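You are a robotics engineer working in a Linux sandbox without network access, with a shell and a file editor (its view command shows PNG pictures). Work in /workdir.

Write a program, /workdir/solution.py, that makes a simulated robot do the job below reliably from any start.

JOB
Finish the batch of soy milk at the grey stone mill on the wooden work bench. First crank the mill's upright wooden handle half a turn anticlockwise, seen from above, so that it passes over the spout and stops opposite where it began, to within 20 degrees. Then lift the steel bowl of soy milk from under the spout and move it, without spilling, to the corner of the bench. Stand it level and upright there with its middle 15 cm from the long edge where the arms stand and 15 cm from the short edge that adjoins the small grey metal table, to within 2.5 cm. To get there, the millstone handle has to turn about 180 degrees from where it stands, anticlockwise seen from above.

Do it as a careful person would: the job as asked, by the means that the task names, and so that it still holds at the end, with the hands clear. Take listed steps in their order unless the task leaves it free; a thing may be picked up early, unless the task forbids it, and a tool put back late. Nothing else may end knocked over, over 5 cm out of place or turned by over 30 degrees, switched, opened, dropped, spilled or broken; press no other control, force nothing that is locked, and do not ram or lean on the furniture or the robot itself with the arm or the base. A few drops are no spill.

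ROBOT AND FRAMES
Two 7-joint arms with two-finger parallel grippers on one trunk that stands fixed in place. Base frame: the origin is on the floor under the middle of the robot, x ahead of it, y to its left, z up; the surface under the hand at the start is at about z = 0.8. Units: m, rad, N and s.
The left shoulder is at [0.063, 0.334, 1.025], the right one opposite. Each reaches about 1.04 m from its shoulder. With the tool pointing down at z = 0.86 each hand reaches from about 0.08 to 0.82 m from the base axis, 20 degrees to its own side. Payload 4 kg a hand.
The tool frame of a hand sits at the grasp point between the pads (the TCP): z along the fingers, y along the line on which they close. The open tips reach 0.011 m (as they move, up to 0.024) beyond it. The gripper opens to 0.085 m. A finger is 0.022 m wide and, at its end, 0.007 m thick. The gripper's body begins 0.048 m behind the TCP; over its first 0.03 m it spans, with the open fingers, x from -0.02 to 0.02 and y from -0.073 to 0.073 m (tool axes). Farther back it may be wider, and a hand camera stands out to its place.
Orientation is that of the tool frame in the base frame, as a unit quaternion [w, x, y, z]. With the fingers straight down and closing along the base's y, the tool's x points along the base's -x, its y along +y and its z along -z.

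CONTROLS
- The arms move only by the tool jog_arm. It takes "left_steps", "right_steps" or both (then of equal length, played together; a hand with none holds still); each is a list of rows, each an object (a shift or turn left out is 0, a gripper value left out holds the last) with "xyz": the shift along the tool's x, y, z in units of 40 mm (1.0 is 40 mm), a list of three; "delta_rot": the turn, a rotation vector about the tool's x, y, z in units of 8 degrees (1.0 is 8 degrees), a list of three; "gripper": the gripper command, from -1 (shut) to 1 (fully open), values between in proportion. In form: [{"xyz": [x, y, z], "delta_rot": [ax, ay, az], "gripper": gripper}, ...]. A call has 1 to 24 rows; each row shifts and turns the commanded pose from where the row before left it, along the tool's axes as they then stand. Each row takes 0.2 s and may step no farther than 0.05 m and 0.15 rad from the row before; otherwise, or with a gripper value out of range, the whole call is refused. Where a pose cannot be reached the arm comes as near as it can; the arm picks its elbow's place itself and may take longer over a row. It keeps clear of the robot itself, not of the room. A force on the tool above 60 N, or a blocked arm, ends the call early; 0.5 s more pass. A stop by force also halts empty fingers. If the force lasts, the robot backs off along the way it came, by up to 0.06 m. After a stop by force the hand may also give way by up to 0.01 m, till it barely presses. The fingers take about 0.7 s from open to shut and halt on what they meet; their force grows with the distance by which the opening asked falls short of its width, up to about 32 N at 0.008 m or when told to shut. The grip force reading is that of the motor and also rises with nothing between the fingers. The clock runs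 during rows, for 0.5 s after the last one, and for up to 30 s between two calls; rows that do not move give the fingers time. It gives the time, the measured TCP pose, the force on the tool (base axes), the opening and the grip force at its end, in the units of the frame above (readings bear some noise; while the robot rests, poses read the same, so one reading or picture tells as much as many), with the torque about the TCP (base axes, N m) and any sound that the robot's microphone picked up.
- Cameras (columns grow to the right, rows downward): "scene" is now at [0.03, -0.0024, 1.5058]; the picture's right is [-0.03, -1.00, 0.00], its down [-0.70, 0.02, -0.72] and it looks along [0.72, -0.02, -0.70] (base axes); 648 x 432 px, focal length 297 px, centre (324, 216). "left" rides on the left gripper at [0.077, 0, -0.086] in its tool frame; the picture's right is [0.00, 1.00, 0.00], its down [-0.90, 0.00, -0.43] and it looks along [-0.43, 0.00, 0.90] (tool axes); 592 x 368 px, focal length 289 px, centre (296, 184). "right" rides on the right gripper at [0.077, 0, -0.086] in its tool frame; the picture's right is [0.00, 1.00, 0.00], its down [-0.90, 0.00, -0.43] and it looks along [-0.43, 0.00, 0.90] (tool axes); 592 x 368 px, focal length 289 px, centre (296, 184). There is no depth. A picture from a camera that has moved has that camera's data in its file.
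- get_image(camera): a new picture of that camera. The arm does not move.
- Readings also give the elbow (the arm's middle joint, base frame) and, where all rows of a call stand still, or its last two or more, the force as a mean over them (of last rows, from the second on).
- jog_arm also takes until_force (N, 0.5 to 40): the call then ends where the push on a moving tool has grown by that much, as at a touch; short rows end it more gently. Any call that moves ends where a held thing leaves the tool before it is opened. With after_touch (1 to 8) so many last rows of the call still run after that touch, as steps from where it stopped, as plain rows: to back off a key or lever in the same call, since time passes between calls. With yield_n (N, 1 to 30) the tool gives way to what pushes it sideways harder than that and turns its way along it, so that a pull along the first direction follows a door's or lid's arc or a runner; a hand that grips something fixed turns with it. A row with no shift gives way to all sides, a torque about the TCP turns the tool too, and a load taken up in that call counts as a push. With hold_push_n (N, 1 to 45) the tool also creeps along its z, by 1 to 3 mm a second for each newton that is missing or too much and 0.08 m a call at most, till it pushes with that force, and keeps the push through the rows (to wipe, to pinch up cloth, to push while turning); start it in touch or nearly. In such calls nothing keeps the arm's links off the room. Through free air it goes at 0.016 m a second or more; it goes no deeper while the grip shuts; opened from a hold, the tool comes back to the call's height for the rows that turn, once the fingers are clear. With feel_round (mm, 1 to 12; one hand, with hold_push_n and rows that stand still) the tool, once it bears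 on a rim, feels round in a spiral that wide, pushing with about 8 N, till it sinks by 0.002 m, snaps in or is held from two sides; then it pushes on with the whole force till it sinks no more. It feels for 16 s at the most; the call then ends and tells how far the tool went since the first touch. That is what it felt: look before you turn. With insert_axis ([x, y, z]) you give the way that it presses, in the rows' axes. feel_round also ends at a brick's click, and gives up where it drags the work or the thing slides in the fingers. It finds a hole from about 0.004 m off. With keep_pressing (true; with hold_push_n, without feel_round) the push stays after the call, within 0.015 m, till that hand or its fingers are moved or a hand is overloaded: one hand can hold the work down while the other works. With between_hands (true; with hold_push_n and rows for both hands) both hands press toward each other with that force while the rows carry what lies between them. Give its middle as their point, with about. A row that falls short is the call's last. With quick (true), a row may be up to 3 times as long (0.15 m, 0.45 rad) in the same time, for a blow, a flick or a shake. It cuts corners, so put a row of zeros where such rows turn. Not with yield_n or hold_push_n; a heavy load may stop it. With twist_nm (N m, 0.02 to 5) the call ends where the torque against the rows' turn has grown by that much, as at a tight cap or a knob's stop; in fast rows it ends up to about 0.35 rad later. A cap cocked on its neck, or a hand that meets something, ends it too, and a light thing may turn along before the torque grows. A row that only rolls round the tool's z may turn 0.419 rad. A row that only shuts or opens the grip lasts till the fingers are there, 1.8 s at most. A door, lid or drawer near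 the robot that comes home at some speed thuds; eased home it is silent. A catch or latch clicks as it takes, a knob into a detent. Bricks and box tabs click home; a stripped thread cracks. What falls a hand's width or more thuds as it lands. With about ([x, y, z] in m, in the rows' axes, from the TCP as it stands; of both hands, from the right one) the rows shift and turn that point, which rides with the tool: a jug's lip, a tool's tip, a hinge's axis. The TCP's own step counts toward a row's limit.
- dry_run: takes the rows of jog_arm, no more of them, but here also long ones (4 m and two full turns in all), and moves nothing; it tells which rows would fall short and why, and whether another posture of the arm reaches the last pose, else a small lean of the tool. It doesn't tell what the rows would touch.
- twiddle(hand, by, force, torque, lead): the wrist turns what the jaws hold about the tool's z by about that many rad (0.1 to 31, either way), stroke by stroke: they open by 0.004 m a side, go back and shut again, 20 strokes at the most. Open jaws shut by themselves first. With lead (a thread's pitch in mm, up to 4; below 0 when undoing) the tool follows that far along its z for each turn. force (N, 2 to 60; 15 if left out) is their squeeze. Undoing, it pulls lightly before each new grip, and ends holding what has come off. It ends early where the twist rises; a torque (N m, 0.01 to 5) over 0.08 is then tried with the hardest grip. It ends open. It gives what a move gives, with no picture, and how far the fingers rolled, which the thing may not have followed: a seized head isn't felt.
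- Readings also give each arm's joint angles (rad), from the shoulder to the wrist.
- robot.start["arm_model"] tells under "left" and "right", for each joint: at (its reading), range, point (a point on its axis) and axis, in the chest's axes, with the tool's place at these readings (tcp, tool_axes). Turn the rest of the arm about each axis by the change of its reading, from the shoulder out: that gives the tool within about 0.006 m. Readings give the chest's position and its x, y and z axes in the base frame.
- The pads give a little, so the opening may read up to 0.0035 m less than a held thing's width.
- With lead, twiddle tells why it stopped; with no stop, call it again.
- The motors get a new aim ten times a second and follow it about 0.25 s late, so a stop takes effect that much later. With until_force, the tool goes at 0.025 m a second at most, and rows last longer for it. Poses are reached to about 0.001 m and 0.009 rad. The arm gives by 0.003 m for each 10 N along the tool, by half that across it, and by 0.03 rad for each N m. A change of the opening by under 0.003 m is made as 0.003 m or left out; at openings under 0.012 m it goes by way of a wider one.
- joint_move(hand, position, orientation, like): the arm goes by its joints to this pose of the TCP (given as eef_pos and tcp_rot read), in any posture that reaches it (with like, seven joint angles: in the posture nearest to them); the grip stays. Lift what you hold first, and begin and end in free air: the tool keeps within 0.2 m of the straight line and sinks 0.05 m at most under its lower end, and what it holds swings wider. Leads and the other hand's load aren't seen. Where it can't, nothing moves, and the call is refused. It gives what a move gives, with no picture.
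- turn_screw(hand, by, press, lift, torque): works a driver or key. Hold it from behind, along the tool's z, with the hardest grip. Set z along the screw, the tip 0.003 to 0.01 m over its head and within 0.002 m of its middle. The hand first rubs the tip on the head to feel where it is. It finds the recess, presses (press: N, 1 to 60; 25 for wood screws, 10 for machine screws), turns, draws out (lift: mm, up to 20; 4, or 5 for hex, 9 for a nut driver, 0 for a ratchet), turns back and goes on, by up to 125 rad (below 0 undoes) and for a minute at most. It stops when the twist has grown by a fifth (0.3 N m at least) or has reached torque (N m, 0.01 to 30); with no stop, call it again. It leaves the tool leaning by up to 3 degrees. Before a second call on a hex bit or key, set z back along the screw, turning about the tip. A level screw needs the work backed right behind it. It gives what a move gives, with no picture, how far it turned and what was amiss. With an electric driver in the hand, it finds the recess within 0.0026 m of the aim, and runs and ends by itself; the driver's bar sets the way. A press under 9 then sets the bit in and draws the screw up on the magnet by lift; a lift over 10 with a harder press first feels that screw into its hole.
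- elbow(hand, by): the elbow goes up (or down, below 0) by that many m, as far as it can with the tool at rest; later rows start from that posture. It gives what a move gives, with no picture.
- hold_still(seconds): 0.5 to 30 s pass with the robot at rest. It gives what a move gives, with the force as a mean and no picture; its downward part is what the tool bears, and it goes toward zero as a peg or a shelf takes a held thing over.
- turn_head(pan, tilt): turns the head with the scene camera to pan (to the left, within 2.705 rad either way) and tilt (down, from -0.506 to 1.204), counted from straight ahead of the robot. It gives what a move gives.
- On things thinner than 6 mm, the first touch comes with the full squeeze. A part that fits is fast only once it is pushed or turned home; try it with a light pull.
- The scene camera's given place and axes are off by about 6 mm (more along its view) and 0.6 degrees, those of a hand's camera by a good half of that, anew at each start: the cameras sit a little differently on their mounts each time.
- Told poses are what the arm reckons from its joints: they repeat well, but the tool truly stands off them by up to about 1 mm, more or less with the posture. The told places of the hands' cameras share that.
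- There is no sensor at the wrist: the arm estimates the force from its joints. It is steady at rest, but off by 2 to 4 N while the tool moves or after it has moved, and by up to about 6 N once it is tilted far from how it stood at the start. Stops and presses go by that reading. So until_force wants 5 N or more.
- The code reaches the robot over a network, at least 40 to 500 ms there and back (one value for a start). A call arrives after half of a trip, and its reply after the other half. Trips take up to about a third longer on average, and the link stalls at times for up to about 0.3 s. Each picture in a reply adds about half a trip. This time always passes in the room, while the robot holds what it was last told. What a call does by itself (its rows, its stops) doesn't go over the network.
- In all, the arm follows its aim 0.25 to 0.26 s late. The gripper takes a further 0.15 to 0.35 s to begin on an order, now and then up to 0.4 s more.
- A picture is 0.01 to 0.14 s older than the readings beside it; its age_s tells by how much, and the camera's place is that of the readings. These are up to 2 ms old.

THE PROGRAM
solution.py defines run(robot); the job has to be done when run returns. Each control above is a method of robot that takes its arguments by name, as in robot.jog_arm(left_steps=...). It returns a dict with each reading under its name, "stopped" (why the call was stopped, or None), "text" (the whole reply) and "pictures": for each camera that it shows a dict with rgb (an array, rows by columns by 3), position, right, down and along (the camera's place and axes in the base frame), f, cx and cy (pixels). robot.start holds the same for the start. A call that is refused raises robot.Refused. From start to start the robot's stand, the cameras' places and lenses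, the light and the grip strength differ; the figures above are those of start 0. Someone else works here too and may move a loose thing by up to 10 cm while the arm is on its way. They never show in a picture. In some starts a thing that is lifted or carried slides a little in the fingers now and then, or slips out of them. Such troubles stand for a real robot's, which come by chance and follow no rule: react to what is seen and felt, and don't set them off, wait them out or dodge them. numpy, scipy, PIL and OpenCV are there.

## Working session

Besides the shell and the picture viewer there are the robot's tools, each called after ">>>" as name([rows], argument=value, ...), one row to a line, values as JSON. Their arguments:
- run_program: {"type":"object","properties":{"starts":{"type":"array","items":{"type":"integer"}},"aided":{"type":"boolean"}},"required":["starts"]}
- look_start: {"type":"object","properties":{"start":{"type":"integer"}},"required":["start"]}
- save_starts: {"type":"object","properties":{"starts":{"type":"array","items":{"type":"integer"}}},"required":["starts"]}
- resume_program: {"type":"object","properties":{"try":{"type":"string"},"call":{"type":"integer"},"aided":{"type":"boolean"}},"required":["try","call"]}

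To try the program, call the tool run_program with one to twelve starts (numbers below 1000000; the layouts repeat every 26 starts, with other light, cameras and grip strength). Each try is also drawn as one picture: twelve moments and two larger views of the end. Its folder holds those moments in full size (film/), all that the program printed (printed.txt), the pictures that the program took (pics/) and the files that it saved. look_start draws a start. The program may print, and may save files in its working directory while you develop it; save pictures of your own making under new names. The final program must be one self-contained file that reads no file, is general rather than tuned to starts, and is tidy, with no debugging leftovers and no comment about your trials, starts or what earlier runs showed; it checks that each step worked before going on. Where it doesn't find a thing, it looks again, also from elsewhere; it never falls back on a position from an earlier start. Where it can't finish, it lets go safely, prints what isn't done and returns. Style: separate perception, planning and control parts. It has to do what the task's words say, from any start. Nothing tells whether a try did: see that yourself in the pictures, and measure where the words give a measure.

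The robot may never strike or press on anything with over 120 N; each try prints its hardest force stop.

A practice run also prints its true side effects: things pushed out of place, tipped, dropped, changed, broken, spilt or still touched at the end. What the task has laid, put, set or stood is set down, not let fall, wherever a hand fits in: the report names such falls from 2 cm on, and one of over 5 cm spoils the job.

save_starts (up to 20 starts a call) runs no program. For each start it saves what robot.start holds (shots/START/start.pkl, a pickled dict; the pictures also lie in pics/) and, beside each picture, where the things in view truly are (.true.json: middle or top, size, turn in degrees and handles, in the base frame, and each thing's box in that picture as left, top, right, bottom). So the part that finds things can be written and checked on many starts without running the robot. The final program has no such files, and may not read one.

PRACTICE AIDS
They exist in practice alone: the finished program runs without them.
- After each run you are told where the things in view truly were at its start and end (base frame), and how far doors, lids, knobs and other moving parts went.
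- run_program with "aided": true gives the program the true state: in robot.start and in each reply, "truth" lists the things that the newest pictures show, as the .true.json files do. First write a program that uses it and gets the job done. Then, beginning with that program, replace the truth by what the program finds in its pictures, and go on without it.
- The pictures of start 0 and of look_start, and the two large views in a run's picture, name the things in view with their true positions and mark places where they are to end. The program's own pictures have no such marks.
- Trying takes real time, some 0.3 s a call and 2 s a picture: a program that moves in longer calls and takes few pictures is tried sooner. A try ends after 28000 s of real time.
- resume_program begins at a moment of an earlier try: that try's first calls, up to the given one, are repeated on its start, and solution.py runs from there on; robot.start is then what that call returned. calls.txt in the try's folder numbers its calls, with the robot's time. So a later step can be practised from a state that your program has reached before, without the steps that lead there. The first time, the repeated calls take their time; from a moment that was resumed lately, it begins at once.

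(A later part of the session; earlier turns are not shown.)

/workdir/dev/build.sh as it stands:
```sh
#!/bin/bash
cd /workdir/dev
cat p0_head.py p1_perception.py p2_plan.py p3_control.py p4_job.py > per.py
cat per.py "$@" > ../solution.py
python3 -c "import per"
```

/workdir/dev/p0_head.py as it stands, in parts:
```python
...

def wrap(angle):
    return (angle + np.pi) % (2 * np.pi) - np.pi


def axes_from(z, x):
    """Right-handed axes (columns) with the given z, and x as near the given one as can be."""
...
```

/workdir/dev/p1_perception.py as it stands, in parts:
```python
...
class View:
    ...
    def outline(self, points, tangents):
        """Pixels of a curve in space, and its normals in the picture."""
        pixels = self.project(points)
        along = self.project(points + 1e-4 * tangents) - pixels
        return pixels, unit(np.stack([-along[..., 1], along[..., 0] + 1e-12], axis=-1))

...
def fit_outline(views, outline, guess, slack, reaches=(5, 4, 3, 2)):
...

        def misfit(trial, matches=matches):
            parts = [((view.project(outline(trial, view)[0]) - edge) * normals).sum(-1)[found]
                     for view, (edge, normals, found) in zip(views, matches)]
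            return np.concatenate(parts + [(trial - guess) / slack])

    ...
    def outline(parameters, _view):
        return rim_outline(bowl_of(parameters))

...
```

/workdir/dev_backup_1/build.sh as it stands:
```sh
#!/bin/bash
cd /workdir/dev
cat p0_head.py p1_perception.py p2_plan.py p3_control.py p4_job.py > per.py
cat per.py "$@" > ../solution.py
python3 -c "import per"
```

>>> run_program(starts=[100,101,102,103,104,105,106,107,108,109,110,111])

```text
start 100: the program ran to its end; ended at 108 s after 57 calls; force stops 0; side effects: none; picture: runs/015_start100/film.png
truly, at the start (base frame, m): millstone handle middle [0.925, -0.255, 1.044], turned to 180.0 degrees (shut 0.0, open 360.0); steel noodle bowl middle [0.68, -0.26, 0.856], turned 90.0 degrees; hand vacuum power button middle [0.406, 0.05, 0.897], slid to -0.0 (shut 0.0, open 0.002); hand vacuum middle [0.486, 0.05, 0.821], turned -180.0 degrees
truly, at the end (base frame, m): millstone handle middle [0.925, -0.265, 1.044], turned to 358.1 degrees (shut 0.0, open 360.0); steel noodle bowl middle [0.401, -0.205, 0.84], turned 90.0 degrees; hand vacuum power button middle [0.406, 0.05, 0.897], slid to -0.0 (shut 0.0, open 0.002)
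truly, parts that move: millstone handle turns from 0 (shut) to 360 (open) degrees: 180 at the start, 180 to 358.1 on the way, 358.1 at the end; hand vacuum power button slides from 0 (shut) to 2 (open) mm: -0 at the start, -0 to -0 on the way, -0 at the end; tofu press lever turns from 0 (shut) to 85 (open) degrees: -0 at the start, -0 to -0 on the way, -0 at the end; can crusher lever turns from 0 (shut) to 100 (open) degrees: -0 at the start, -0 to -0 on the way, -0 at the end; juice press lever turns from 0 (shut) to 85 (open) degrees: -0 at the start, -0 to -0 on the way, -0 at the end
handle turned by 177 degrees
bowl stands level, 2 mm from its place

start 101: the program ran to its end; ended at 103 s after 57 calls; force stops 0; side effects: none; picture: runs/015_start101/film.png
truly, at the start (base frame, m): millstone handle middle [0.925, -0.255, 1.044], turned to 180.0 degrees (shut 0.0, open 360.0); steel noodle bowl middle [0.68, -0.26, 0.856], turned 90.0 degrees; hand vacuum power button middle [0.406, 0.05, 0.897], slid to -0.0 (shut 0.0, open 0.002); hand vacuum middle [0.486, 0.05, 0.821], turned -180.0 degrees
truly, at the end (base frame, m): millstone handle middle [0.925, -0.265, 1.044], turned to 357.9 degrees (shut 0.0, open 360.0); steel noodle bowl middle [0.403, -0.204, 0.84], turned 90.0 degrees; hand vacuum power button middle [0.406, 0.05, 0.897], slid to -0.0 (shut 0.0, open 0.002)
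truly, parts that move: millstone handle turns from 0 (shut) to 360 (open) degrees: 180 at the start, 180 to 357.9 on the way, 357.9 at the end; hand vacuum power button slides from 0 (shut) to 2 (open) mm: -0 at the start, -0 to -0 on the way, -0 at the end; can crusher lever turns from 0 (shut) to 100 (open) degrees: -0 at the start, -0 to -0 on the way, -0 at the end; juice press lever turns from 0 (shut) to 85 (open) degrees: -0 at the start, -0 to -0 on the way, -0 at the end
handle turned by 178 degrees
bowl stands level, 3 mm from its place

start 102: the program ran to its end; ended at 116 s after 57 calls; force stops 0; side effects: none; picture: runs/015_start102/film.png
truly, at the start (base frame, m): millstone handle middle [0.925, -0.255, 1.044], turned to 180.0 degrees (shut 0.0, open 360.0); steel noodle bowl middle [0.68, -0.26, 0.856], turned 90.0 degrees; hand vacuum power button middle [0.406, 0.05, 0.897], slid to -0.0 (shut 0.0, open 0.002); hand vacuum middle [0.486, 0.05, 0.821], turned -180.0 degrees
truly, at the end (base frame, m): millstone handle middle [0.925, -0.264, 1.044], turned to 355.6 degrees (shut 0.0, open 360.0); steel noodle bowl middle [0.403, -0.202, 0.84], turned 90.0 degrees; hand vacuum power button middle [0.406, 0.05, 0.897], slid to -0.0 (shut 0.0, open 0.002)
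truly, parts that move: millstone handle turns from 0 (shut) to 360 (open) degrees: 180 at the start, 180 to 355.6 on the way, 355.6 at the end; hand vacuum power button slides from 0 (shut) to 2 (open) mm: -0 at the start, -0 to -0 on the way, -0 at the end; can crusher lever turns from 0 (shut) to 100 (open) degrees: -0 at the start, -0 to -0 on the way, -0 at the end; tofu press lever turns from 0 (shut) to 85 (open) degrees: -0 at the start, -0 to -0 on the way, -0 at the end
handle turned by 176 degrees
bowl stands level, 3 mm from its place

start 103: the program ran to its end; ended at 103 s after 57 calls; force stops 0; side effects: none; picture: runs/015_start103/film.png
truly, at the start (base frame, m): millstone handle middle [0.925, -0.255, 1.044], turned to 180.0 degrees (shut 0.0, open 360.0); steel noodle bowl middle [0.68, -0.26, 0.856], turned 90.0 degrees; hand vacuum power button middle [0.406, 0.05, 0.897], slid to -0.0 (shut 0.0, open 0.002); hand vacuum middle [0.486, 0.05, 0.821], turned -180.0 degrees
truly, at the end (base frame, m): millstone handle middle [0.924, -0.264, 1.044], turned to 352.1 degrees (shut 0.0, open 360.0); steel noodle bowl middle [0.401, -0.205, 0.84], turned 90.0 degrees; hand vacuum power button middle [0.406, 0.05, 0.897], slid to -0.0 (shut 0.0, open 0.002)
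truly, parts that move: millstone handle turns from 0 (shut) to 360 (open) degrees: 180 at the start, 180 to 352.1 on the way, 352.1 at the end; hand vacuum power button slides from 0 (shut) to 2 (open) mm: -0 at the start, -0 to -0 on the way, -0 at the end; can crusher lever turns from 0 (shut) to 100 (open) degrees: -0 at the start, -0 to -0 on the way, -0 at the end; tofu press lever turns from 0 (shut) to 85 (open) degrees: -0 at the start, -0 to -0 on the way, -0 at the end
handle turned by 175 degrees
bowl stands level, 7 mm from its place

start 104: the program ran to its end; ended at 100 s after 57 calls; force stops 0; side effects: none; picture: runs/015_start104/film.png
truly, at the start (base frame, m): millstone handle middle [0.925, -0.205, 1.044], turned to 180.0 degrees (shut 0.0, open 360.0); steel noodle bowl middle [0.68, -0.21, 0.856], turned 90.0 degrees; hand vacuum power button middle [0.406, 0.1, 0.897], slid to -0.0 (shut 0.0, open 0.002); hand vacuum middle [0.486, 0.1, 0.821], turned -180.0 degrees
truly, at the end (base frame, m): millstone handle middle [0.925, -0.214, 1.044], turned to 356.8 degrees (shut 0.0, open 360.0); steel noodle bowl middle [0.405, -0.151, 0.84], turned 89.0 degrees; hand vacuum power button middle [0.406, 0.1, 0.897], slid to -0.0 (shut 0.0, open 0.002)
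truly, parts that move: millstone handle turns from 0 (shut) to 360 (open) degrees: 180 at the start, 180 to 356.8 on the way, 356.8 at the end; hand vacuum power button slides from 0 (shut) to 2 (open) mm: -0 at the start, -0 to -0 on the way, -0 at the end; tofu press lever turns from 0 (shut) to 85 (open) degrees: -0 at the start, -0 to -0 on the way, -0 at the end; can crusher lever turns from 0 (shut) to 100 (open) degrees: -0 at the start, -0 to -0 on the way, -0 at the end; juice press lever turns from 0 (shut) to 85 (open) degrees: -0 at the start, -0 to -0 on the way, -0 at the end
handle turned by 176 degrees
bowl stands level, 4 mm from its place

start 105: the program ran to its end; ended at 101 s after 57 calls; force stops 0; side effects: none; picture: runs/015_start105/film.png
truly, at the start (base frame, m): millstone handle middle [0.925, -0.305, 1.044], turned to 180.0 degrees (shut 0.0, open 360.0); steel noodle bowl middle [0.68, -0.31, 0.856], turned 90.0 degrees; hand vacuum power button middle [0.406, 0.0, 0.897], slid to -0.0 (shut 0.0, open 0.002)
truly, at the end (base frame, m): millstone handle middle [0.925, -0.314, 1.044], turned to 357.7 degrees (shut 0.0, open 360.0); steel noodle bowl middle [0.401, -0.254, 0.84], turned 90.0 degrees; hand vacuum power button middle [0.406, 0.0, 0.897], slid to -0.0 (shut 0.0, open 0.002)
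truly, parts that move: millstone handle turns from 0 (shut) to 360 (open) degrees: 180 at the start, 180 to 357.7 on the way, 357.7 at the end; hand vacuum power button slides from 0 (shut) to 2 (open) mm: -0 at the start, -0 to -0 on the way, -0 at the end; tofu press lever turns from 0 (shut) to 85 (open) degrees: -0 at the start, -0 to -0 on the way, -0 at the end; can crusher lever turns from 0 (shut) to 100 (open) degrees: -0 at the start, -0 to -0 on the way, -0 at the end; juice press lever turns from 0 (shut) to 85 (open) degrees: -0 at the start, -0 to -0 on the way, -0 at the end
handle turned by 178 degrees
bowl stands level, 1 mm from its place

start 106: the program ran to its end; ended at 123 s after 57 calls; force stops 0; side effects: none; picture: runs/015_start106/film.png
truly, at the start (base frame, m): millstone handle middle [0.925, -0.255, 1.044], turned to 180.0 degrees (shut 0.0, open 360.0); steel noodle bowl middle [0.68, -0.26, 0.856], turned 90.0 degrees; hand vacuum power button middle [0.406, 0.05, 0.897], slid to -0.0 (shut 0.0, open 0.002); hand vacuum middle [0.486, 0.05, 0.821], turned -180.0 degrees
truly, at the end (base frame, m): millstone handle middle [0.925, -0.264, 1.044], turned to 356.4 degrees (shut 0.0, open 360.0); steel noodle bowl middle [0.401, -0.204, 0.84], turned 90.0 degrees; hand vacuum power button middle [0.406, 0.05, 0.897], slid to -0.0 (shut 0.0, open 0.002)
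truly, parts that move: millstone handle turns from 0 (shut) to 360 (open) degrees: 180 at the start, 180 to 356.4 on the way, 356.4 at the end; hand vacuum power button slides from 0 (shut) to 2 (open) mm: -0 at the start, -0 to -0 on the way, -0 at the end; can crusher lever turns from 0 (shut) to 100 (open) degrees: -0 at the start, -0 to -0 on the way, -0 at the end; juice press lever turns from 0 (shut) to 85 (open) degrees: -0 at the start, -0 to -0 on the way, -0 at the end
handle turned by 177 degrees
bowl stands level, 2 mm from its place

start 107: the program ran to its end; ended at 116 s after 57 calls; force stops 0; side effects: none; picture: runs/015_start107/film.png
truly, at the start (base frame, m): millstone handle middle [0.925, -0.205, 1.044], turned to 180.0 degrees (shut 0.0, open 360.0); steel noodle bowl middle [0.68, -0.21, 0.856], turned 90.0 degrees; hand vacuum power button middle [0.406, 0.1, 0.897], slid to -0.0 (shut 0.0, open 0.002); hand vacuum middle [0.486, 0.1, 0.821], turned -180.0 degrees
truly, at the end (base frame, m): millstone handle middle [0.925, -0.214, 1.044], turned to 352.9 degrees (shut 0.0, open 360.0); steel noodle bowl middle [0.401, -0.149, 0.84], turned 90.0 degrees; hand vacuum power button middle [0.406, 0.1, 0.897], slid to -0.0 (shut 0.0, open 0.002)
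truly, parts that move: millstone handle turns from 0 (shut) to 360 (open) degrees: 180 at the start, 180 to 352.9 on the way, 352.9 at the end; hand vacuum power button slides from 0 (shut) to 2 (open) mm: -0 at the start, -0 to -0 on the way, -0 at the end; can crusher lever turns from 0 (shut) to 100 (open) degrees: -0 at the start, -0 to -0 on the way, -0 at the end; tofu press lever turns from 0 (shut) to 85 (open) degrees: -0 at the start, -0 to -0 on the way, -0 at the end
handle turned by 177 degrees
bowl stands level, 2 mm from its place

start 108: the program ran to its end; ended at 117 s after 57 calls; force stops 0; side effects: none; picture: runs/015_start108/film.png
truly, at the start (base frame, m): millstone handle middle [0.925, -0.305, 1.044], turned to 180.0 degrees (shut 0.0, open 360.0); steel noodle bowl middle [0.68, -0.31, 0.856], turned 90.0 degrees; hand vacuum power button middle [0.406, 0.0, 0.897], slid to -0.0 (shut 0.0, open 0.002); hand vacuum middle [0.486, 0.0, 0.821], turned -180.0 degrees
truly, at the end (base frame, m): millstone handle middle [0.925, -0.315, 1.044], turned to 355.6 degrees (shut 0.0, open 360.0); steel noodle bowl middle [0.402, -0.252, 0.84], turned 90.0 degrees; hand vacuum power button middle [0.406, 0.0, 0.897], slid to -0.0 (shut 0.0, open 0.002)
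truly, parts that move: millstone handle turns from 0 (shut) to 360 (open) degrees: 180 at the start, 180 to 355.6 on the way, 355.6 at the end; hand vacuum power button slides from 0 (shut) to 2 (open) mm: -0 at the start, -0 to -0 on the way, -0 at the end; can crusher lever turns from 0 (shut) to 100 (open) degrees: -0 at the start, -0 to -0 on the way, -0 at the end; juice press lever turns from 0 (shut) to 85 (open) degrees: -0 at the start, -0 to -0 on the way, -0 at the end
handle turned by 176 degrees
bowl stands level, 2 mm from its place

start 109: the program ran to its end; ended at 102 s after 57 calls; force stops 0; side effects: none; picture: runs/015_start109/film.png
truly, at the start (base frame, m): millstone handle middle [0.925, -0.255, 1.044], turned to 180.0 degrees (shut 0.0, open 360.0); steel noodle bowl middle [0.68, -0.26, 0.856], turned 90.0 degrees; hand vacuum power button middle [0.406, 0.05, 0.897], slid to -0.0 (shut 0.0, open 0.002)
truly, at the end (base frame, m): millstone handle middle [0.925, -0.265, 1.044], turned to 354.9 degrees (shut 0.0, open 360.0); steel noodle bowl middle [0.399, -0.204, 0.84], turned 90.0 degrees; hand vacuum power button middle [0.406, 0.05, 0.897], slid to -0.0 (shut 0.0, open 0.002)
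truly, parts that move: millstone handle turns from 0 (shut) to 360 (open) degrees: 180 at the start, 180 to 354.9 on the way, 354.9 at the end; hand vacuum power button slides from 0 (shut) to 2 (open) mm: -0 at the start, -0 to -0 on the way, -0 at the end; can crusher lever turns from 0 (shut) to 100 (open) degrees: -0 at the start, -0 to -0 on the way, -0 at the end; juice press lever turns from 0 (shut) to 85 (open) degrees: -0 at the start, -0 to -0 on the way, -0 at the end
handle turned by 177 degrees
bowl stands level, 5 mm from its place

start 110: the program ran to its end; ended at 119 s after 57 calls; force stops 0; side effects: none; picture: runs/015_start110/film.png
truly, at the start (base frame, m): millstone handle middle [0.925, -0.205, 1.044], turned to 180.0 degrees (shut 0.0, open 360.0); steel noodle bowl middle [0.68, -0.21, 0.856], turned 90.0 degrees; hand vacuum power button middle [0.406, 0.1, 0.897], slid to -0.0 (shut 0.0, open 0.002); hand vacuum middle [0.486, 0.1, 0.821], turned -180.0 degrees
truly, at the end (base frame, m): millstone handle middle [0.925, -0.215, 1.044], turned to 357.4 degrees (shut 0.0, open 360.0); steel noodle bowl middle [0.403, -0.149, 0.84], turned 90.0 degrees; hand vacuum power button middle [0.406, 0.1, 0.897], slid to -0.0 (shut 0.0, open 0.002)
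truly, parts that move: millstone handle turns from 0 (shut) to 360 (open) degrees: 180 at the start, 180 to 357.4 on the way, 357.4 at the end; hand vacuum power button slides from 0 (shut) to 2 (open) mm: -0 at the start, -0 to -0 on the way, -0 at the end; can crusher lever turns from 0 (shut) to 100 (open) degrees: -0 at the start, -0 to -0 on the way, -0 at the end; juice press lever turns from 0 (shut) to 85 (open) degrees: -0 at the start, -0 to -0 on the way, -0 at the end
handle turned by 177 degrees
bowl stands level, 3 mm from its place

start 111: the program ran to its end; ended at 120 s after 57 calls; force stops 0; side effects: none; picture: runs/015_start111/film.png
truly, at the start (base frame, m): millstone handle middle [0.925, -0.305, 1.044], turned to 180.0 degrees (shut 0.0, open 360.0); steel noodle bowl middle [0.68, -0.31, 0.856], turned 90.0 degrees; hand vacuum power button middle [0.406, 0.0, 0.897], slid to -0.0 (shut 0.0, open 0.002); hand vacuum middle [0.486, 0.0, 0.821], turned -180.0 degrees
truly, at the end (base frame, m): millstone handle middle [0.925, -0.315, 1.044], turned to 357.1 degrees (shut 0.0, open 360.0); steel noodle bowl middle [0.401, -0.255, 0.84], turned 90.0 degrees; hand vacuum power button middle [0.406, 0.0, 0.897], slid to -0.0 (shut 0.0, open 0.002)
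truly, parts that move: millstone handle turns from 0 (shut) to 360 (open) degrees: 180 at the start, 180 to 357.1 on the way, 357.1 at the end; hand vacuum power button slides from 0 (shut) to 2 (open) mm: -0 at the start, -0 to -0 on the way, -0 at the end; can crusher lever turns from 0 (shut) to 100 (open) degrees: -0 at the start, -0 to -0 on the way, -0 at the end; juice press lever turns from 0 (shut) to 85 (open) degrees: -0 at the start, -0 to -0 on the way, -0 at the end
handle turned by 177 degrees
bowl stands level, 4 mm from its place
```

View /workdir/runs/015_start103/film.png

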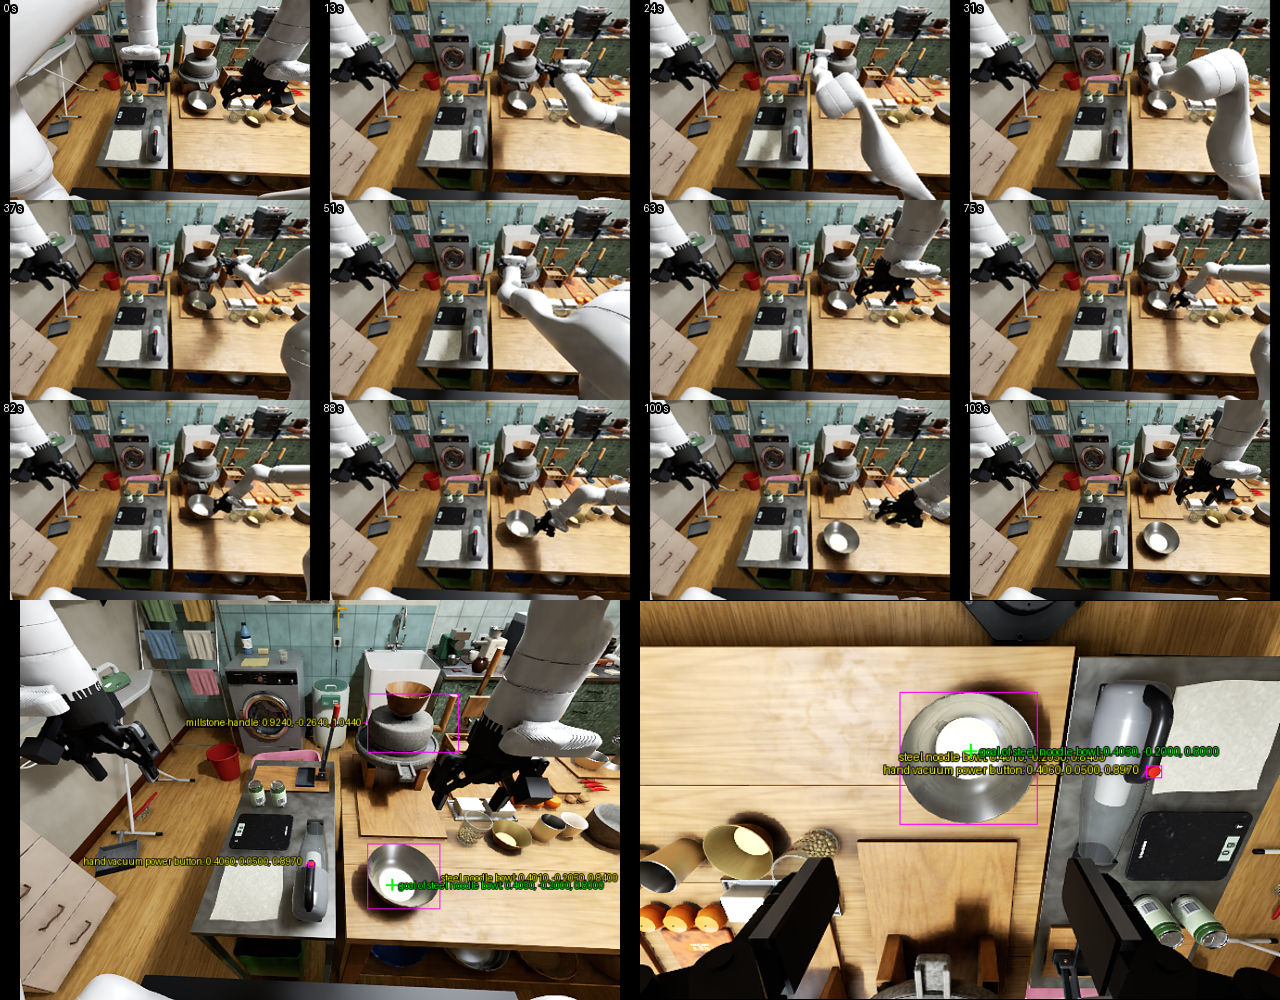

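```bash
cd /workdir/runs && cat 015_start103/printed.txt; cat 015_start103/calls.txt | cut -c1-140 | head -70
```

```text
handle turned by 175 degrees
bowl stands level, 7 mm from its place
1 4.4 s jog_arm
2 12.5 s joint_move
3 12.6 s get_image
4 14.1 s jog_arm
5 15.8 s jog_arm
6 15.8 s get_image
7 18.2 s jog_arm
8 18.3 s get_image
9 19.8 s jog_arm
10 21.4 s jog_arm
11 22.4 s jog_arm
12 22.4 s get_image
13 23.9 s jog_arm
14 26.9 s jog_arm
15 28.4 s jog_arm
16 31.4 s jog_arm
17 34.4 s jog_arm
18 37.3 s jog_arm
19 40.4 s jog_arm
20 42.1 s jog_arm
21 44.7 s jog_arm
22 46.0 s jog_arm
23 48.0 s jog_arm
24 48.0 s get_image
25 51.2 s jog_arm
26 51.3 s get_image
27 53.7 s jog_arm
28 54.5 s jog_arm
29 63.0 s joint_move
30 63.1 s get_image
31 66.0 s jog_arm
32 69.5 s jog_arm
33 69.6 s get_image
34 71.3 s jog_arm
35 71.4 s get_image
36 74.9 s jog_arm
37 74.9 s get_image
38 76.7 s jog_arm
39 76.7 s get_image
40 79.1 s jog_arm
41 79.1 s get_image
42 81.9 s jog_arm
43 81.9 s get_image
44 84.8 s jog_arm
45 84.8 s get_image
46 87.9 s jog_arm
47 87.9 s get_image
48 90.6 s jog_arm
49 90.7 s get_image
50 93.3 s jog_arm
51 94.3 s jog_arm
52 95.6 s jog_arm
53 98.2 s jog_arm
54 99.5 s jog_arm
55 100.9 s jog_arm
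56 102.4 s jog_arm
57 102.5 s get_image
```

```bash
cd /workdir/dev && python3 - <<'E'
p=open('p0_head.py').read()
p=p.replace('''def wrap(angle):
    return (angle + np.pi) % (2 * np.pi) - np.pi


''','')
open('p0_head.py','w').write(p)
p=open('p1_perception.py').read()
p=p.replace('def misfit(trial,','def misfit(values,').replace('outline(trial, view)','outline(values, view)').replace('(trial - guess)','(values - guess)')
open('p1_perception.py','w').write(p)
E
./build.sh && grep -n -E "wrap|trial" ../solution.py; md5sum ../solution.py; cp ../solution.py /workdir/dev_backup_1/solution_v2.py
```

```text
7e6526d91892bdf28b3d8da3a454ff6a  ../solution.py
```

>>> run_program(starts=[1003,2017,3331,4442,5557,6668,7779,8880,9991,12345,23456,34567])

```text
start 1003: the program ran to its end; ended at 109 s after 57 calls; force stops 0; side effects: none; picture: runs/016_start1003/film.png
truly, at the start (base frame, m): millstone handle middle [0.925, -0.205, 1.044], turned to 180.0 degrees (shut 0.0, open 360.0); steel noodle bowl middle [0.68, -0.21, 0.856], turned 90.0 degrees; hand vacuum power button middle [0.406, 0.1, 0.897], slid to -0.0 (shut 0.0, open 0.002); hand vacuum middle [0.486, 0.1, 0.821], turned -180.0 degrees
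truly, at the end (base frame, m): millstone handle middle [0.925, -0.214, 1.044], turned to 357.6 degrees (shut 0.0, open 360.0); steel noodle bowl middle [0.402, -0.154, 0.84], turned 90.0 degrees; hand vacuum power button middle [0.406, 0.1, 0.897], slid to -0.0 (shut 0.0, open 0.002)
truly, parts that move: millstone handle turns from 0 (shut) to 360 (open) degrees: 180 at the start, 180 to 357.6 on the way, 357.6 at the end; hand vacuum power button slides from 0 (shut) to 2 (open) mm: -0 at the start, -0 to -0 on the way, -0 at the end; can crusher lever turns from 0 (shut) to 100 (open) degrees: -0 at the start, -0 to -0 on the way, -0 at the end; juice press lever turns from 0 (shut) to 85 (open) degrees: -0 at the start, -0 to -0 on the way, -0 at the end
handle turned by 177 degrees
bowl stands level, 3 mm from its place

start 2017: the program ran to its end; ended at 111 s after 57 calls; force stops 0; side effects: none; picture: runs/016_start2017/film.png
truly, at the start (base frame, m): millstone handle middle [0.925, -0.205, 1.044], turned to 180.0 degrees (shut 0.0, open 360.0); steel noodle bowl middle [0.68, -0.21, 0.856], turned 90.0 degrees; hand vacuum power button middle [0.406, 0.1, 0.897], slid to -0.0 (shut 0.0, open 0.002); hand vacuum middle [0.486, 0.1, 0.821], turned -180.0 degrees
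truly, at the end (base frame, m): millstone handle middle [0.925, -0.215, 1.044], turned to 356.9 degrees (shut 0.0, open 360.0); steel noodle bowl middle [0.401, -0.147, 0.84], turned 90.0 degrees; hand vacuum power button middle [0.406, 0.1, 0.897], slid to -0.0 (shut 0.0, open 0.002)
truly, parts that move: millstone handle turns from 0 (shut) to 360 (open) degrees: 180 at the start, 180 to 356.9 on the way, 356.9 at the end; hand vacuum power button slides from 0 (shut) to 2 (open) mm: -0 at the start, -0 to -0 on the way, -0 at the end; can crusher lever turns from 0 (shut) to 100 (open) degrees: -0 at the start, -0 to -0 on the way, -0 at the end; juice press lever turns from 0 (shut) to 85 (open) degrees: -0 at the start, -0 to -0 on the way, -0 at the end
handle turned by 178 degrees
bowl stands level, 4 mm from its place

start 3331: the program ran to its end; ended at 118 s after 57 calls; force stops 0; side effects: none; picture: runs/016_start3331/film.png
truly, at the start (base frame, m): millstone handle middle [0.925, -0.205, 1.044], turned to 180.0 degrees (shut 0.0, open 360.0); steel noodle bowl middle [0.68, -0.21, 0.856], turned 90.0 degrees; hand vacuum power button middle [0.406, 0.1, 0.897], slid to -0.0 (shut 0.0, open 0.002); hand vacuum middle [0.486, 0.1, 0.821], turned -180.0 degrees
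truly, at the end (base frame, m): millstone handle middle [0.925, -0.214, 1.044], turned to 353.9 degrees (shut 0.0, open 360.0); steel noodle bowl middle [0.4, -0.153, 0.84], turned 90.0 degrees; hand vacuum power button middle [0.406, 0.1, 0.897], slid to -0.0 (shut 0.0, open 0.002)
truly, parts that move: millstone handle turns from 0 (shut) to 360 (open) degrees: 180 at the start, 180 to 353.9 on the way, 353.9 at the end; hand vacuum power button slides from 0 (shut) to 2 (open) mm: -0 at the start, -0 to -0 on the way, -0 at the end; can crusher lever turns from 0 (shut) to 100 (open) degrees: -0 at the start, -0 to -0 on the way, -0 at the end; juice press lever turns from 0 (shut) to 85 (open) degrees: -0 at the start, -0 to -0 on the way, -0 at the end
handle turned by 178 degrees
bowl stands level, 5 mm from its place

start 4442: the program ran to its end; ended at 107 s after 57 calls; force stops 0; side effects: none; picture: runs/016_start4442/film.png
truly, at the start (base frame, m): millstone handle middle [0.925, -0.255, 1.044], turned to 180.0 degrees (shut 0.0, open 360.0); steel noodle bowl middle [0.68, -0.26, 0.856], turned 90.0 degrees; hand vacuum power button middle [0.406, 0.05, 0.897], slid to -0.0 (shut 0.0, open 0.002); hand vacuum middle [0.486, 0.05, 0.821], turned -180.0 degrees
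truly, at the end (base frame, m): millstone handle middle [0.925, -0.265, 1.044], turned to 357.1 degrees (shut 0.0, open 360.0); steel noodle bowl middle [0.401, -0.203, 0.84], turned 90.0 degrees; hand vacuum power button middle [0.406, 0.05, 0.897], slid to -0.0 (shut 0.0, open 0.002)
truly, parts that move: millstone handle turns from 0 (shut) to 360 (open) degrees: 180 at the start, 180 to 357.1 on the way, 357.1 at the end; hand vacuum power button slides from 0 (shut) to 2 (open) mm: -0 at the start, -0 to -0 on the way, -0 at the end; can crusher lever turns from 0 (shut) to 100 (open) degrees: -0 at the start, -0 to -0 on the way, -0 at the end; tofu press lever turns from 0 (shut) to 85 (open) degrees: -0 at the start, -0 to -0 on the way, -0 at the end
handle turned by 177 degrees
bowl stands level, 2 mm from its place

start 5557: the program ran to its end; ended at 110 s after 58 calls; force stops 0; side effects: none; picture: runs/016_start5557/film.png
truly, at the start (base frame, m): millstone handle middle [0.925, -0.255, 1.044], turned to 180.0 degrees (shut 0.0, open 360.0); steel noodle bowl middle [0.68, -0.26, 0.856], turned 90.0 degrees; hand vacuum power button middle [0.406, 0.05, 0.897], slid to -0.0 (shut 0.0, open 0.002); hand vacuum middle [0.486, 0.05, 0.821], turned -180.0 degrees
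truly, at the end (base frame, m): millstone handle middle [0.925, -0.264, 1.044], turned to 355.7 degrees (shut 0.0, open 360.0); steel noodle bowl middle [0.402, -0.204, 0.84], turned 90.0 degrees; hand vacuum power button middle [0.406, 0.05, 0.897], slid to -0.0 (shut 0.0, open 0.002)
truly, parts that move: millstone handle turns from 0 (shut) to 360 (open) degrees: 180 at the start, 180 to 355.7 on the way, 355.7 at the end; hand vacuum power button slides from 0 (shut) to 2 (open) mm: -0 at the start, -0 to -0 on the way, -0 at the end; can crusher lever turns from 0 (shut) to 100 (open) degrees: -0 at the start, -0 to -0 on the way, -0 at the end; juice press lever turns from 0 (shut) to 85 (open) degrees: -0 at the start, -0 to -0 on the way, -0 at the end
handle turned by 178 degrees
bowl stands level, 4 mm from its place

start 6668: the program ran to its end; ended at 110 s after 57 calls; force stops 0; side effects: none; picture: runs/016_start6668/film.png
truly, at the start (base frame, m): millstone handle middle [0.925, -0.205, 1.044], turned to 180.0 degrees (shut 0.0, open 360.0); steel noodle bowl middle [0.68, -0.21, 0.856], turned 90.0 degrees; hand vacuum power button middle [0.406, 0.1, 0.897], slid to -0.0 (shut 0.0, open 0.002); hand vacuum middle [0.486, 0.1, 0.821], turned -180.0 degrees
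truly, at the end (base frame, m): millstone handle middle [0.925, -0.214, 1.044], turned to 356.1 degrees (shut 0.0, open 360.0); steel noodle bowl middle [0.402, -0.149, 0.84], turned 90.0 degrees; hand vacuum power button middle [0.406, 0.1, 0.897], slid to -0.0 (shut 0.0, open 0.002)
truly, parts that move: millstone handle turns from 0 (shut) to 360 (open) degrees: 180 at the start, 180 to 356.1 on the way, 356.1 at the end; hand vacuum power button slides from 0 (shut) to 2 (open) mm: -0 at the start, -0 to -0 on the way, -0 at the end; can crusher lever turns from 0 (shut) to 100 (open) degrees: -0 at the start, -0 to -0 on the way, -0 at the end; juice press lever turns from 0 (shut) to 85 (open) degrees: -0 at the start, -0 to -0 on the way, -0 at the end
handle turned by 177 degrees
bowl stands level, 3 mm from its place

start 7779: the program ran to its end; ended at 113 s after 57 calls; force stops 0; side effects: none; picture: runs/016_start7779/film.png
truly, at the start (base frame, m): millstone handle middle [0.925, -0.255, 1.044], turned to 180.0 degrees (shut 0.0, open 360.0); steel noodle bowl middle [0.68, -0.26, 0.856], turned 90.0 degrees; hand vacuum power button middle [0.406, 0.05, 0.897], slid to -0.0 (shut 0.0, open 0.002); hand vacuum middle [0.486, 0.05, 0.821], turned -180.0 degrees
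truly, at the end (base frame, m): millstone handle middle [0.925, -0.264, 1.044], turned to 358.3 degrees (shut 0.0, open 360.0); steel noodle bowl middle [0.402, -0.201, 0.84], turned 90.0 degrees; hand vacuum power button middle [0.406, 0.05, 0.897], slid to -0.0 (shut 0.0, open 0.002)
truly, parts that move: millstone handle turns from 0 (shut) to 360 (open) degrees: 180 at the start, 180 to 358.3 on the way, 358.3 at the end; hand vacuum power button slides from 0 (shut) to 2 (open) mm: -0 at the start, -0 to -0 on the way, -0 at the end; tofu press lever turns from 0 (shut) to 85 (open) degrees: -0 at the start, -0 to -0 on the way, -0 at the end; can crusher lever turns from 0 (shut) to 100 (open) degrees: -0 at the start, -0 to -0 on the way, -0 at the end
handle turned by 177 degrees
bowl stands level, 2 mm from its place

start 8880: the program ran to its end; ended at 108 s after 57 calls; force stops 0; side effects: none; picture: runs/016_start8880/film.png
truly, at the start (base frame, m): millstone handle middle [0.925, -0.255, 1.044], turned to 180.0 degrees (shut 0.0, open 360.0); steel noodle bowl middle [0.68, -0.26, 0.856], turned 90.0 degrees; hand vacuum power button middle [0.406, 0.05, 0.897], slid to -0.0 (shut 0.0, open 0.002); hand vacuum middle [0.486, 0.05, 0.821], turned -180.0 degrees
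truly, at the end (base frame, m): millstone handle middle [0.925, -0.264, 1.044], turned to 355.1 degrees (shut 0.0, open 360.0); steel noodle bowl middle [0.402, -0.2, 0.84], turned 90.0 degrees; hand vacuum power button middle [0.406, 0.05, 0.897], slid to -0.0 (shut 0.0, open 0.002)
truly, parts that move: millstone handle turns from 0 (shut) to 360 (open) degrees: 180 at the start, 180 to 355.1 on the way, 355.1 at the end; hand vacuum power button slides from 0 (shut) to 2 (open) mm: -0 at the start, -0 to -0 on the way, -0 at the end; can crusher lever turns from 0 (shut) to 100 (open) degrees: -0 at the start, -0 to -0 on the way, -0 at the end; tofu press lever turns from 0 (shut) to 85 (open) degrees: -0 at the start, -0 to -0 on the way, -0 at the end
handle turned by 176 degrees
bowl stands level, 2 mm from its place

start 9991: the program ran to its end; ended at 120 s after 57 calls; force stops 0; side effects: none; picture: runs/016_start9991/film.png
truly, at the start (base frame, m): millstone handle middle [0.925, -0.305, 1.044], turned to 180.0 degrees (shut 0.0, open 360.0); steel noodle bowl middle [0.68, -0.31, 0.856], turned 90.0 degrees; hand vacuum power button middle [0.406, 0.0, 0.897], slid to -0.0 (shut 0.0, open 0.002)
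truly, at the end (base frame, m): millstone handle middle [0.925, -0.314, 1.044], turned to 356.9 degrees (shut 0.0, open 360.0); steel noodle bowl middle [0.401, -0.251, 0.84], turned 90.0 degrees; hand vacuum power button middle [0.406, 0.0, 0.897], slid to -0.0 (shut 0.0, open 0.002)
truly, parts that move: millstone handle turns from 0 (shut) to 360 (open) degrees: 180 at the start, 180 to 356.9 on the way, 356.9 at the end; hand vacuum power button slides from 0 (shut) to 2 (open) mm: -0 at the start, -0 to -0 on the way, -0 at the end; can crusher lever turns from 0 (shut) to 100 (open) degrees: -0 at the start, -0 to -0 on the way, -0 at the end; tofu press lever turns from 0 (shut) to 85 (open) degrees: -0 at the start, -0 to -0 on the way, -0 at the end
handle turned by 177 degrees
bowl stands level, 6 mm from its place

start 12345: the program ran to its end; ended at 108 s after 57 calls; force stops 0; side effects: none; picture: runs/016_start12345/film.png
truly, at the start (base frame, m): millstone handle middle [0.925, -0.255, 1.044], turned to 180.0 degrees (shut 0.0, open 360.0); steel noodle bowl middle [0.68, -0.26, 0.856], turned 90.0 degrees; hand vacuum power button middle [0.406, 0.05, 0.897], slid to -0.0 (shut 0.0, open 0.002); hand vacuum middle [0.486, 0.05, 0.821], turned -180.0 degrees
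truly, at the end (base frame, m): millstone handle middle [0.925, -0.265, 1.044], turned to 356.7 degrees (shut 0.0, open 360.0); steel noodle bowl middle [0.4, -0.202, 0.84], turned 91.0 degrees; hand vacuum power button middle [0.406, 0.05, 0.897], slid to -0.0 (shut 0.0, open 0.002)
truly, parts that move: millstone handle turns from 0 (shut) to 360 (open) degrees: 180 at the start, 180 to 356.7 on the way, 356.7 at the end; hand vacuum power button slides from 0 (shut) to 2 (open) mm: -0 at the start, -0 to -0 on the way, -0 at the end; can crusher lever turns from 0 (shut) to 100 (open) degrees: -0 at the start, -0 to -0 on the way, -0 at the end; juice press lever turns from 0 (shut) to 85 (open) degrees: -0 at the start, -0 to -0 on the way, -0 at the end
handle turned by 177 degrees
bowl stands level, 2 mm from its place

start 23456: the program ran to its end; ended at 111 s after 57 calls; force stops 0; side effects: none; picture: runs/016_start23456/film.png
truly, at the start (base frame, m): millstone handle middle [0.925, -0.305, 1.044], turned to 180.0 degrees (shut 0.0, open 360.0); steel noodle bowl middle [0.68, -0.31, 0.856], turned 90.0 degrees; hand vacuum power button middle [0.406, 0.0, 0.897], slid to -0.0 (shut 0.0, open 0.002); hand vacuum middle [0.486, 0.0, 0.821], turned -180.0 degrees
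truly, at the end (base frame, m): millstone handle middle [0.925, -0.314, 1.044], turned to 355.1 degrees (shut 0.0, open 360.0); steel noodle bowl middle [0.401, -0.256, 0.84], turned 90.0 degrees; hand vacuum power button middle [0.406, 0.0, 0.897], slid to -0.0 (shut 0.0, open 0.002)
truly, parts that move: millstone handle turns from 0 (shut) to 360 (open) degrees: 180 at the start, 180 to 355.1 on the way, 355.1 at the end; hand vacuum power button slides from 0 (shut) to 2 (open) mm: -0 at the start, -0 to -0 on the way, -0 at the end; tofu press lever turns from 0 (shut) to 85 (open) degrees: -0 at the start, -0 to -0 on the way, -0 at the end; can crusher lever turns from 0 (shut) to 100 (open) degrees: -0 at the start, -0 to -0 on the way, -0 at the end
handle turned by 173 degrees
bowl stands level, 8 mm from its place

start 34567: the program ran to its end; ended at 121 s after 57 calls; force stops 0; side effects: none; picture: runs/016_start34567/film.png
truly, at the start (base frame, m): millstone handle middle [0.925, -0.305, 1.044], turned to 180.0 degrees (shut 0.0, open 360.0); steel noodle bowl middle [0.68, -0.31, 0.856], turned 90.0 degrees; hand vacuum power button middle [0.406, 0.0, 0.897], slid to -0.0 (shut 0.0, open 0.002)
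truly, at the end (base frame, m): millstone handle middle [0.925, -0.314, 1.044], turned to 356.7 degrees (shut 0.0, open 360.0); steel noodle bowl middle [0.407, -0.254, 0.84], turned 87.0 degrees; hand vacuum power button middle [0.406, 0.0, 0.897], slid to -0.0 (shut 0.0, open 0.002)
truly, parts that move: millstone handle turns from 0 (shut) to 360 (open) degrees: 180 at the start, 180 to 356.7 on the way, 356.7 at the end; hand vacuum power button slides from 0 (shut) to 2 (open) mm: -0 at the start, -0 to -0 on the way, -0 at the end; can crusher lever turns from 0 (shut) to 100 (open) degrees: -0 at the start, -0 to -0 on the way, -0 at the end; tofu press lever turns from 0 (shut) to 85 (open) degrees: -0 at the start, -0 to -0 on the way, -0 at the end
handle turned by 177 degrees
bowl stands level, 7 mm from its place
```

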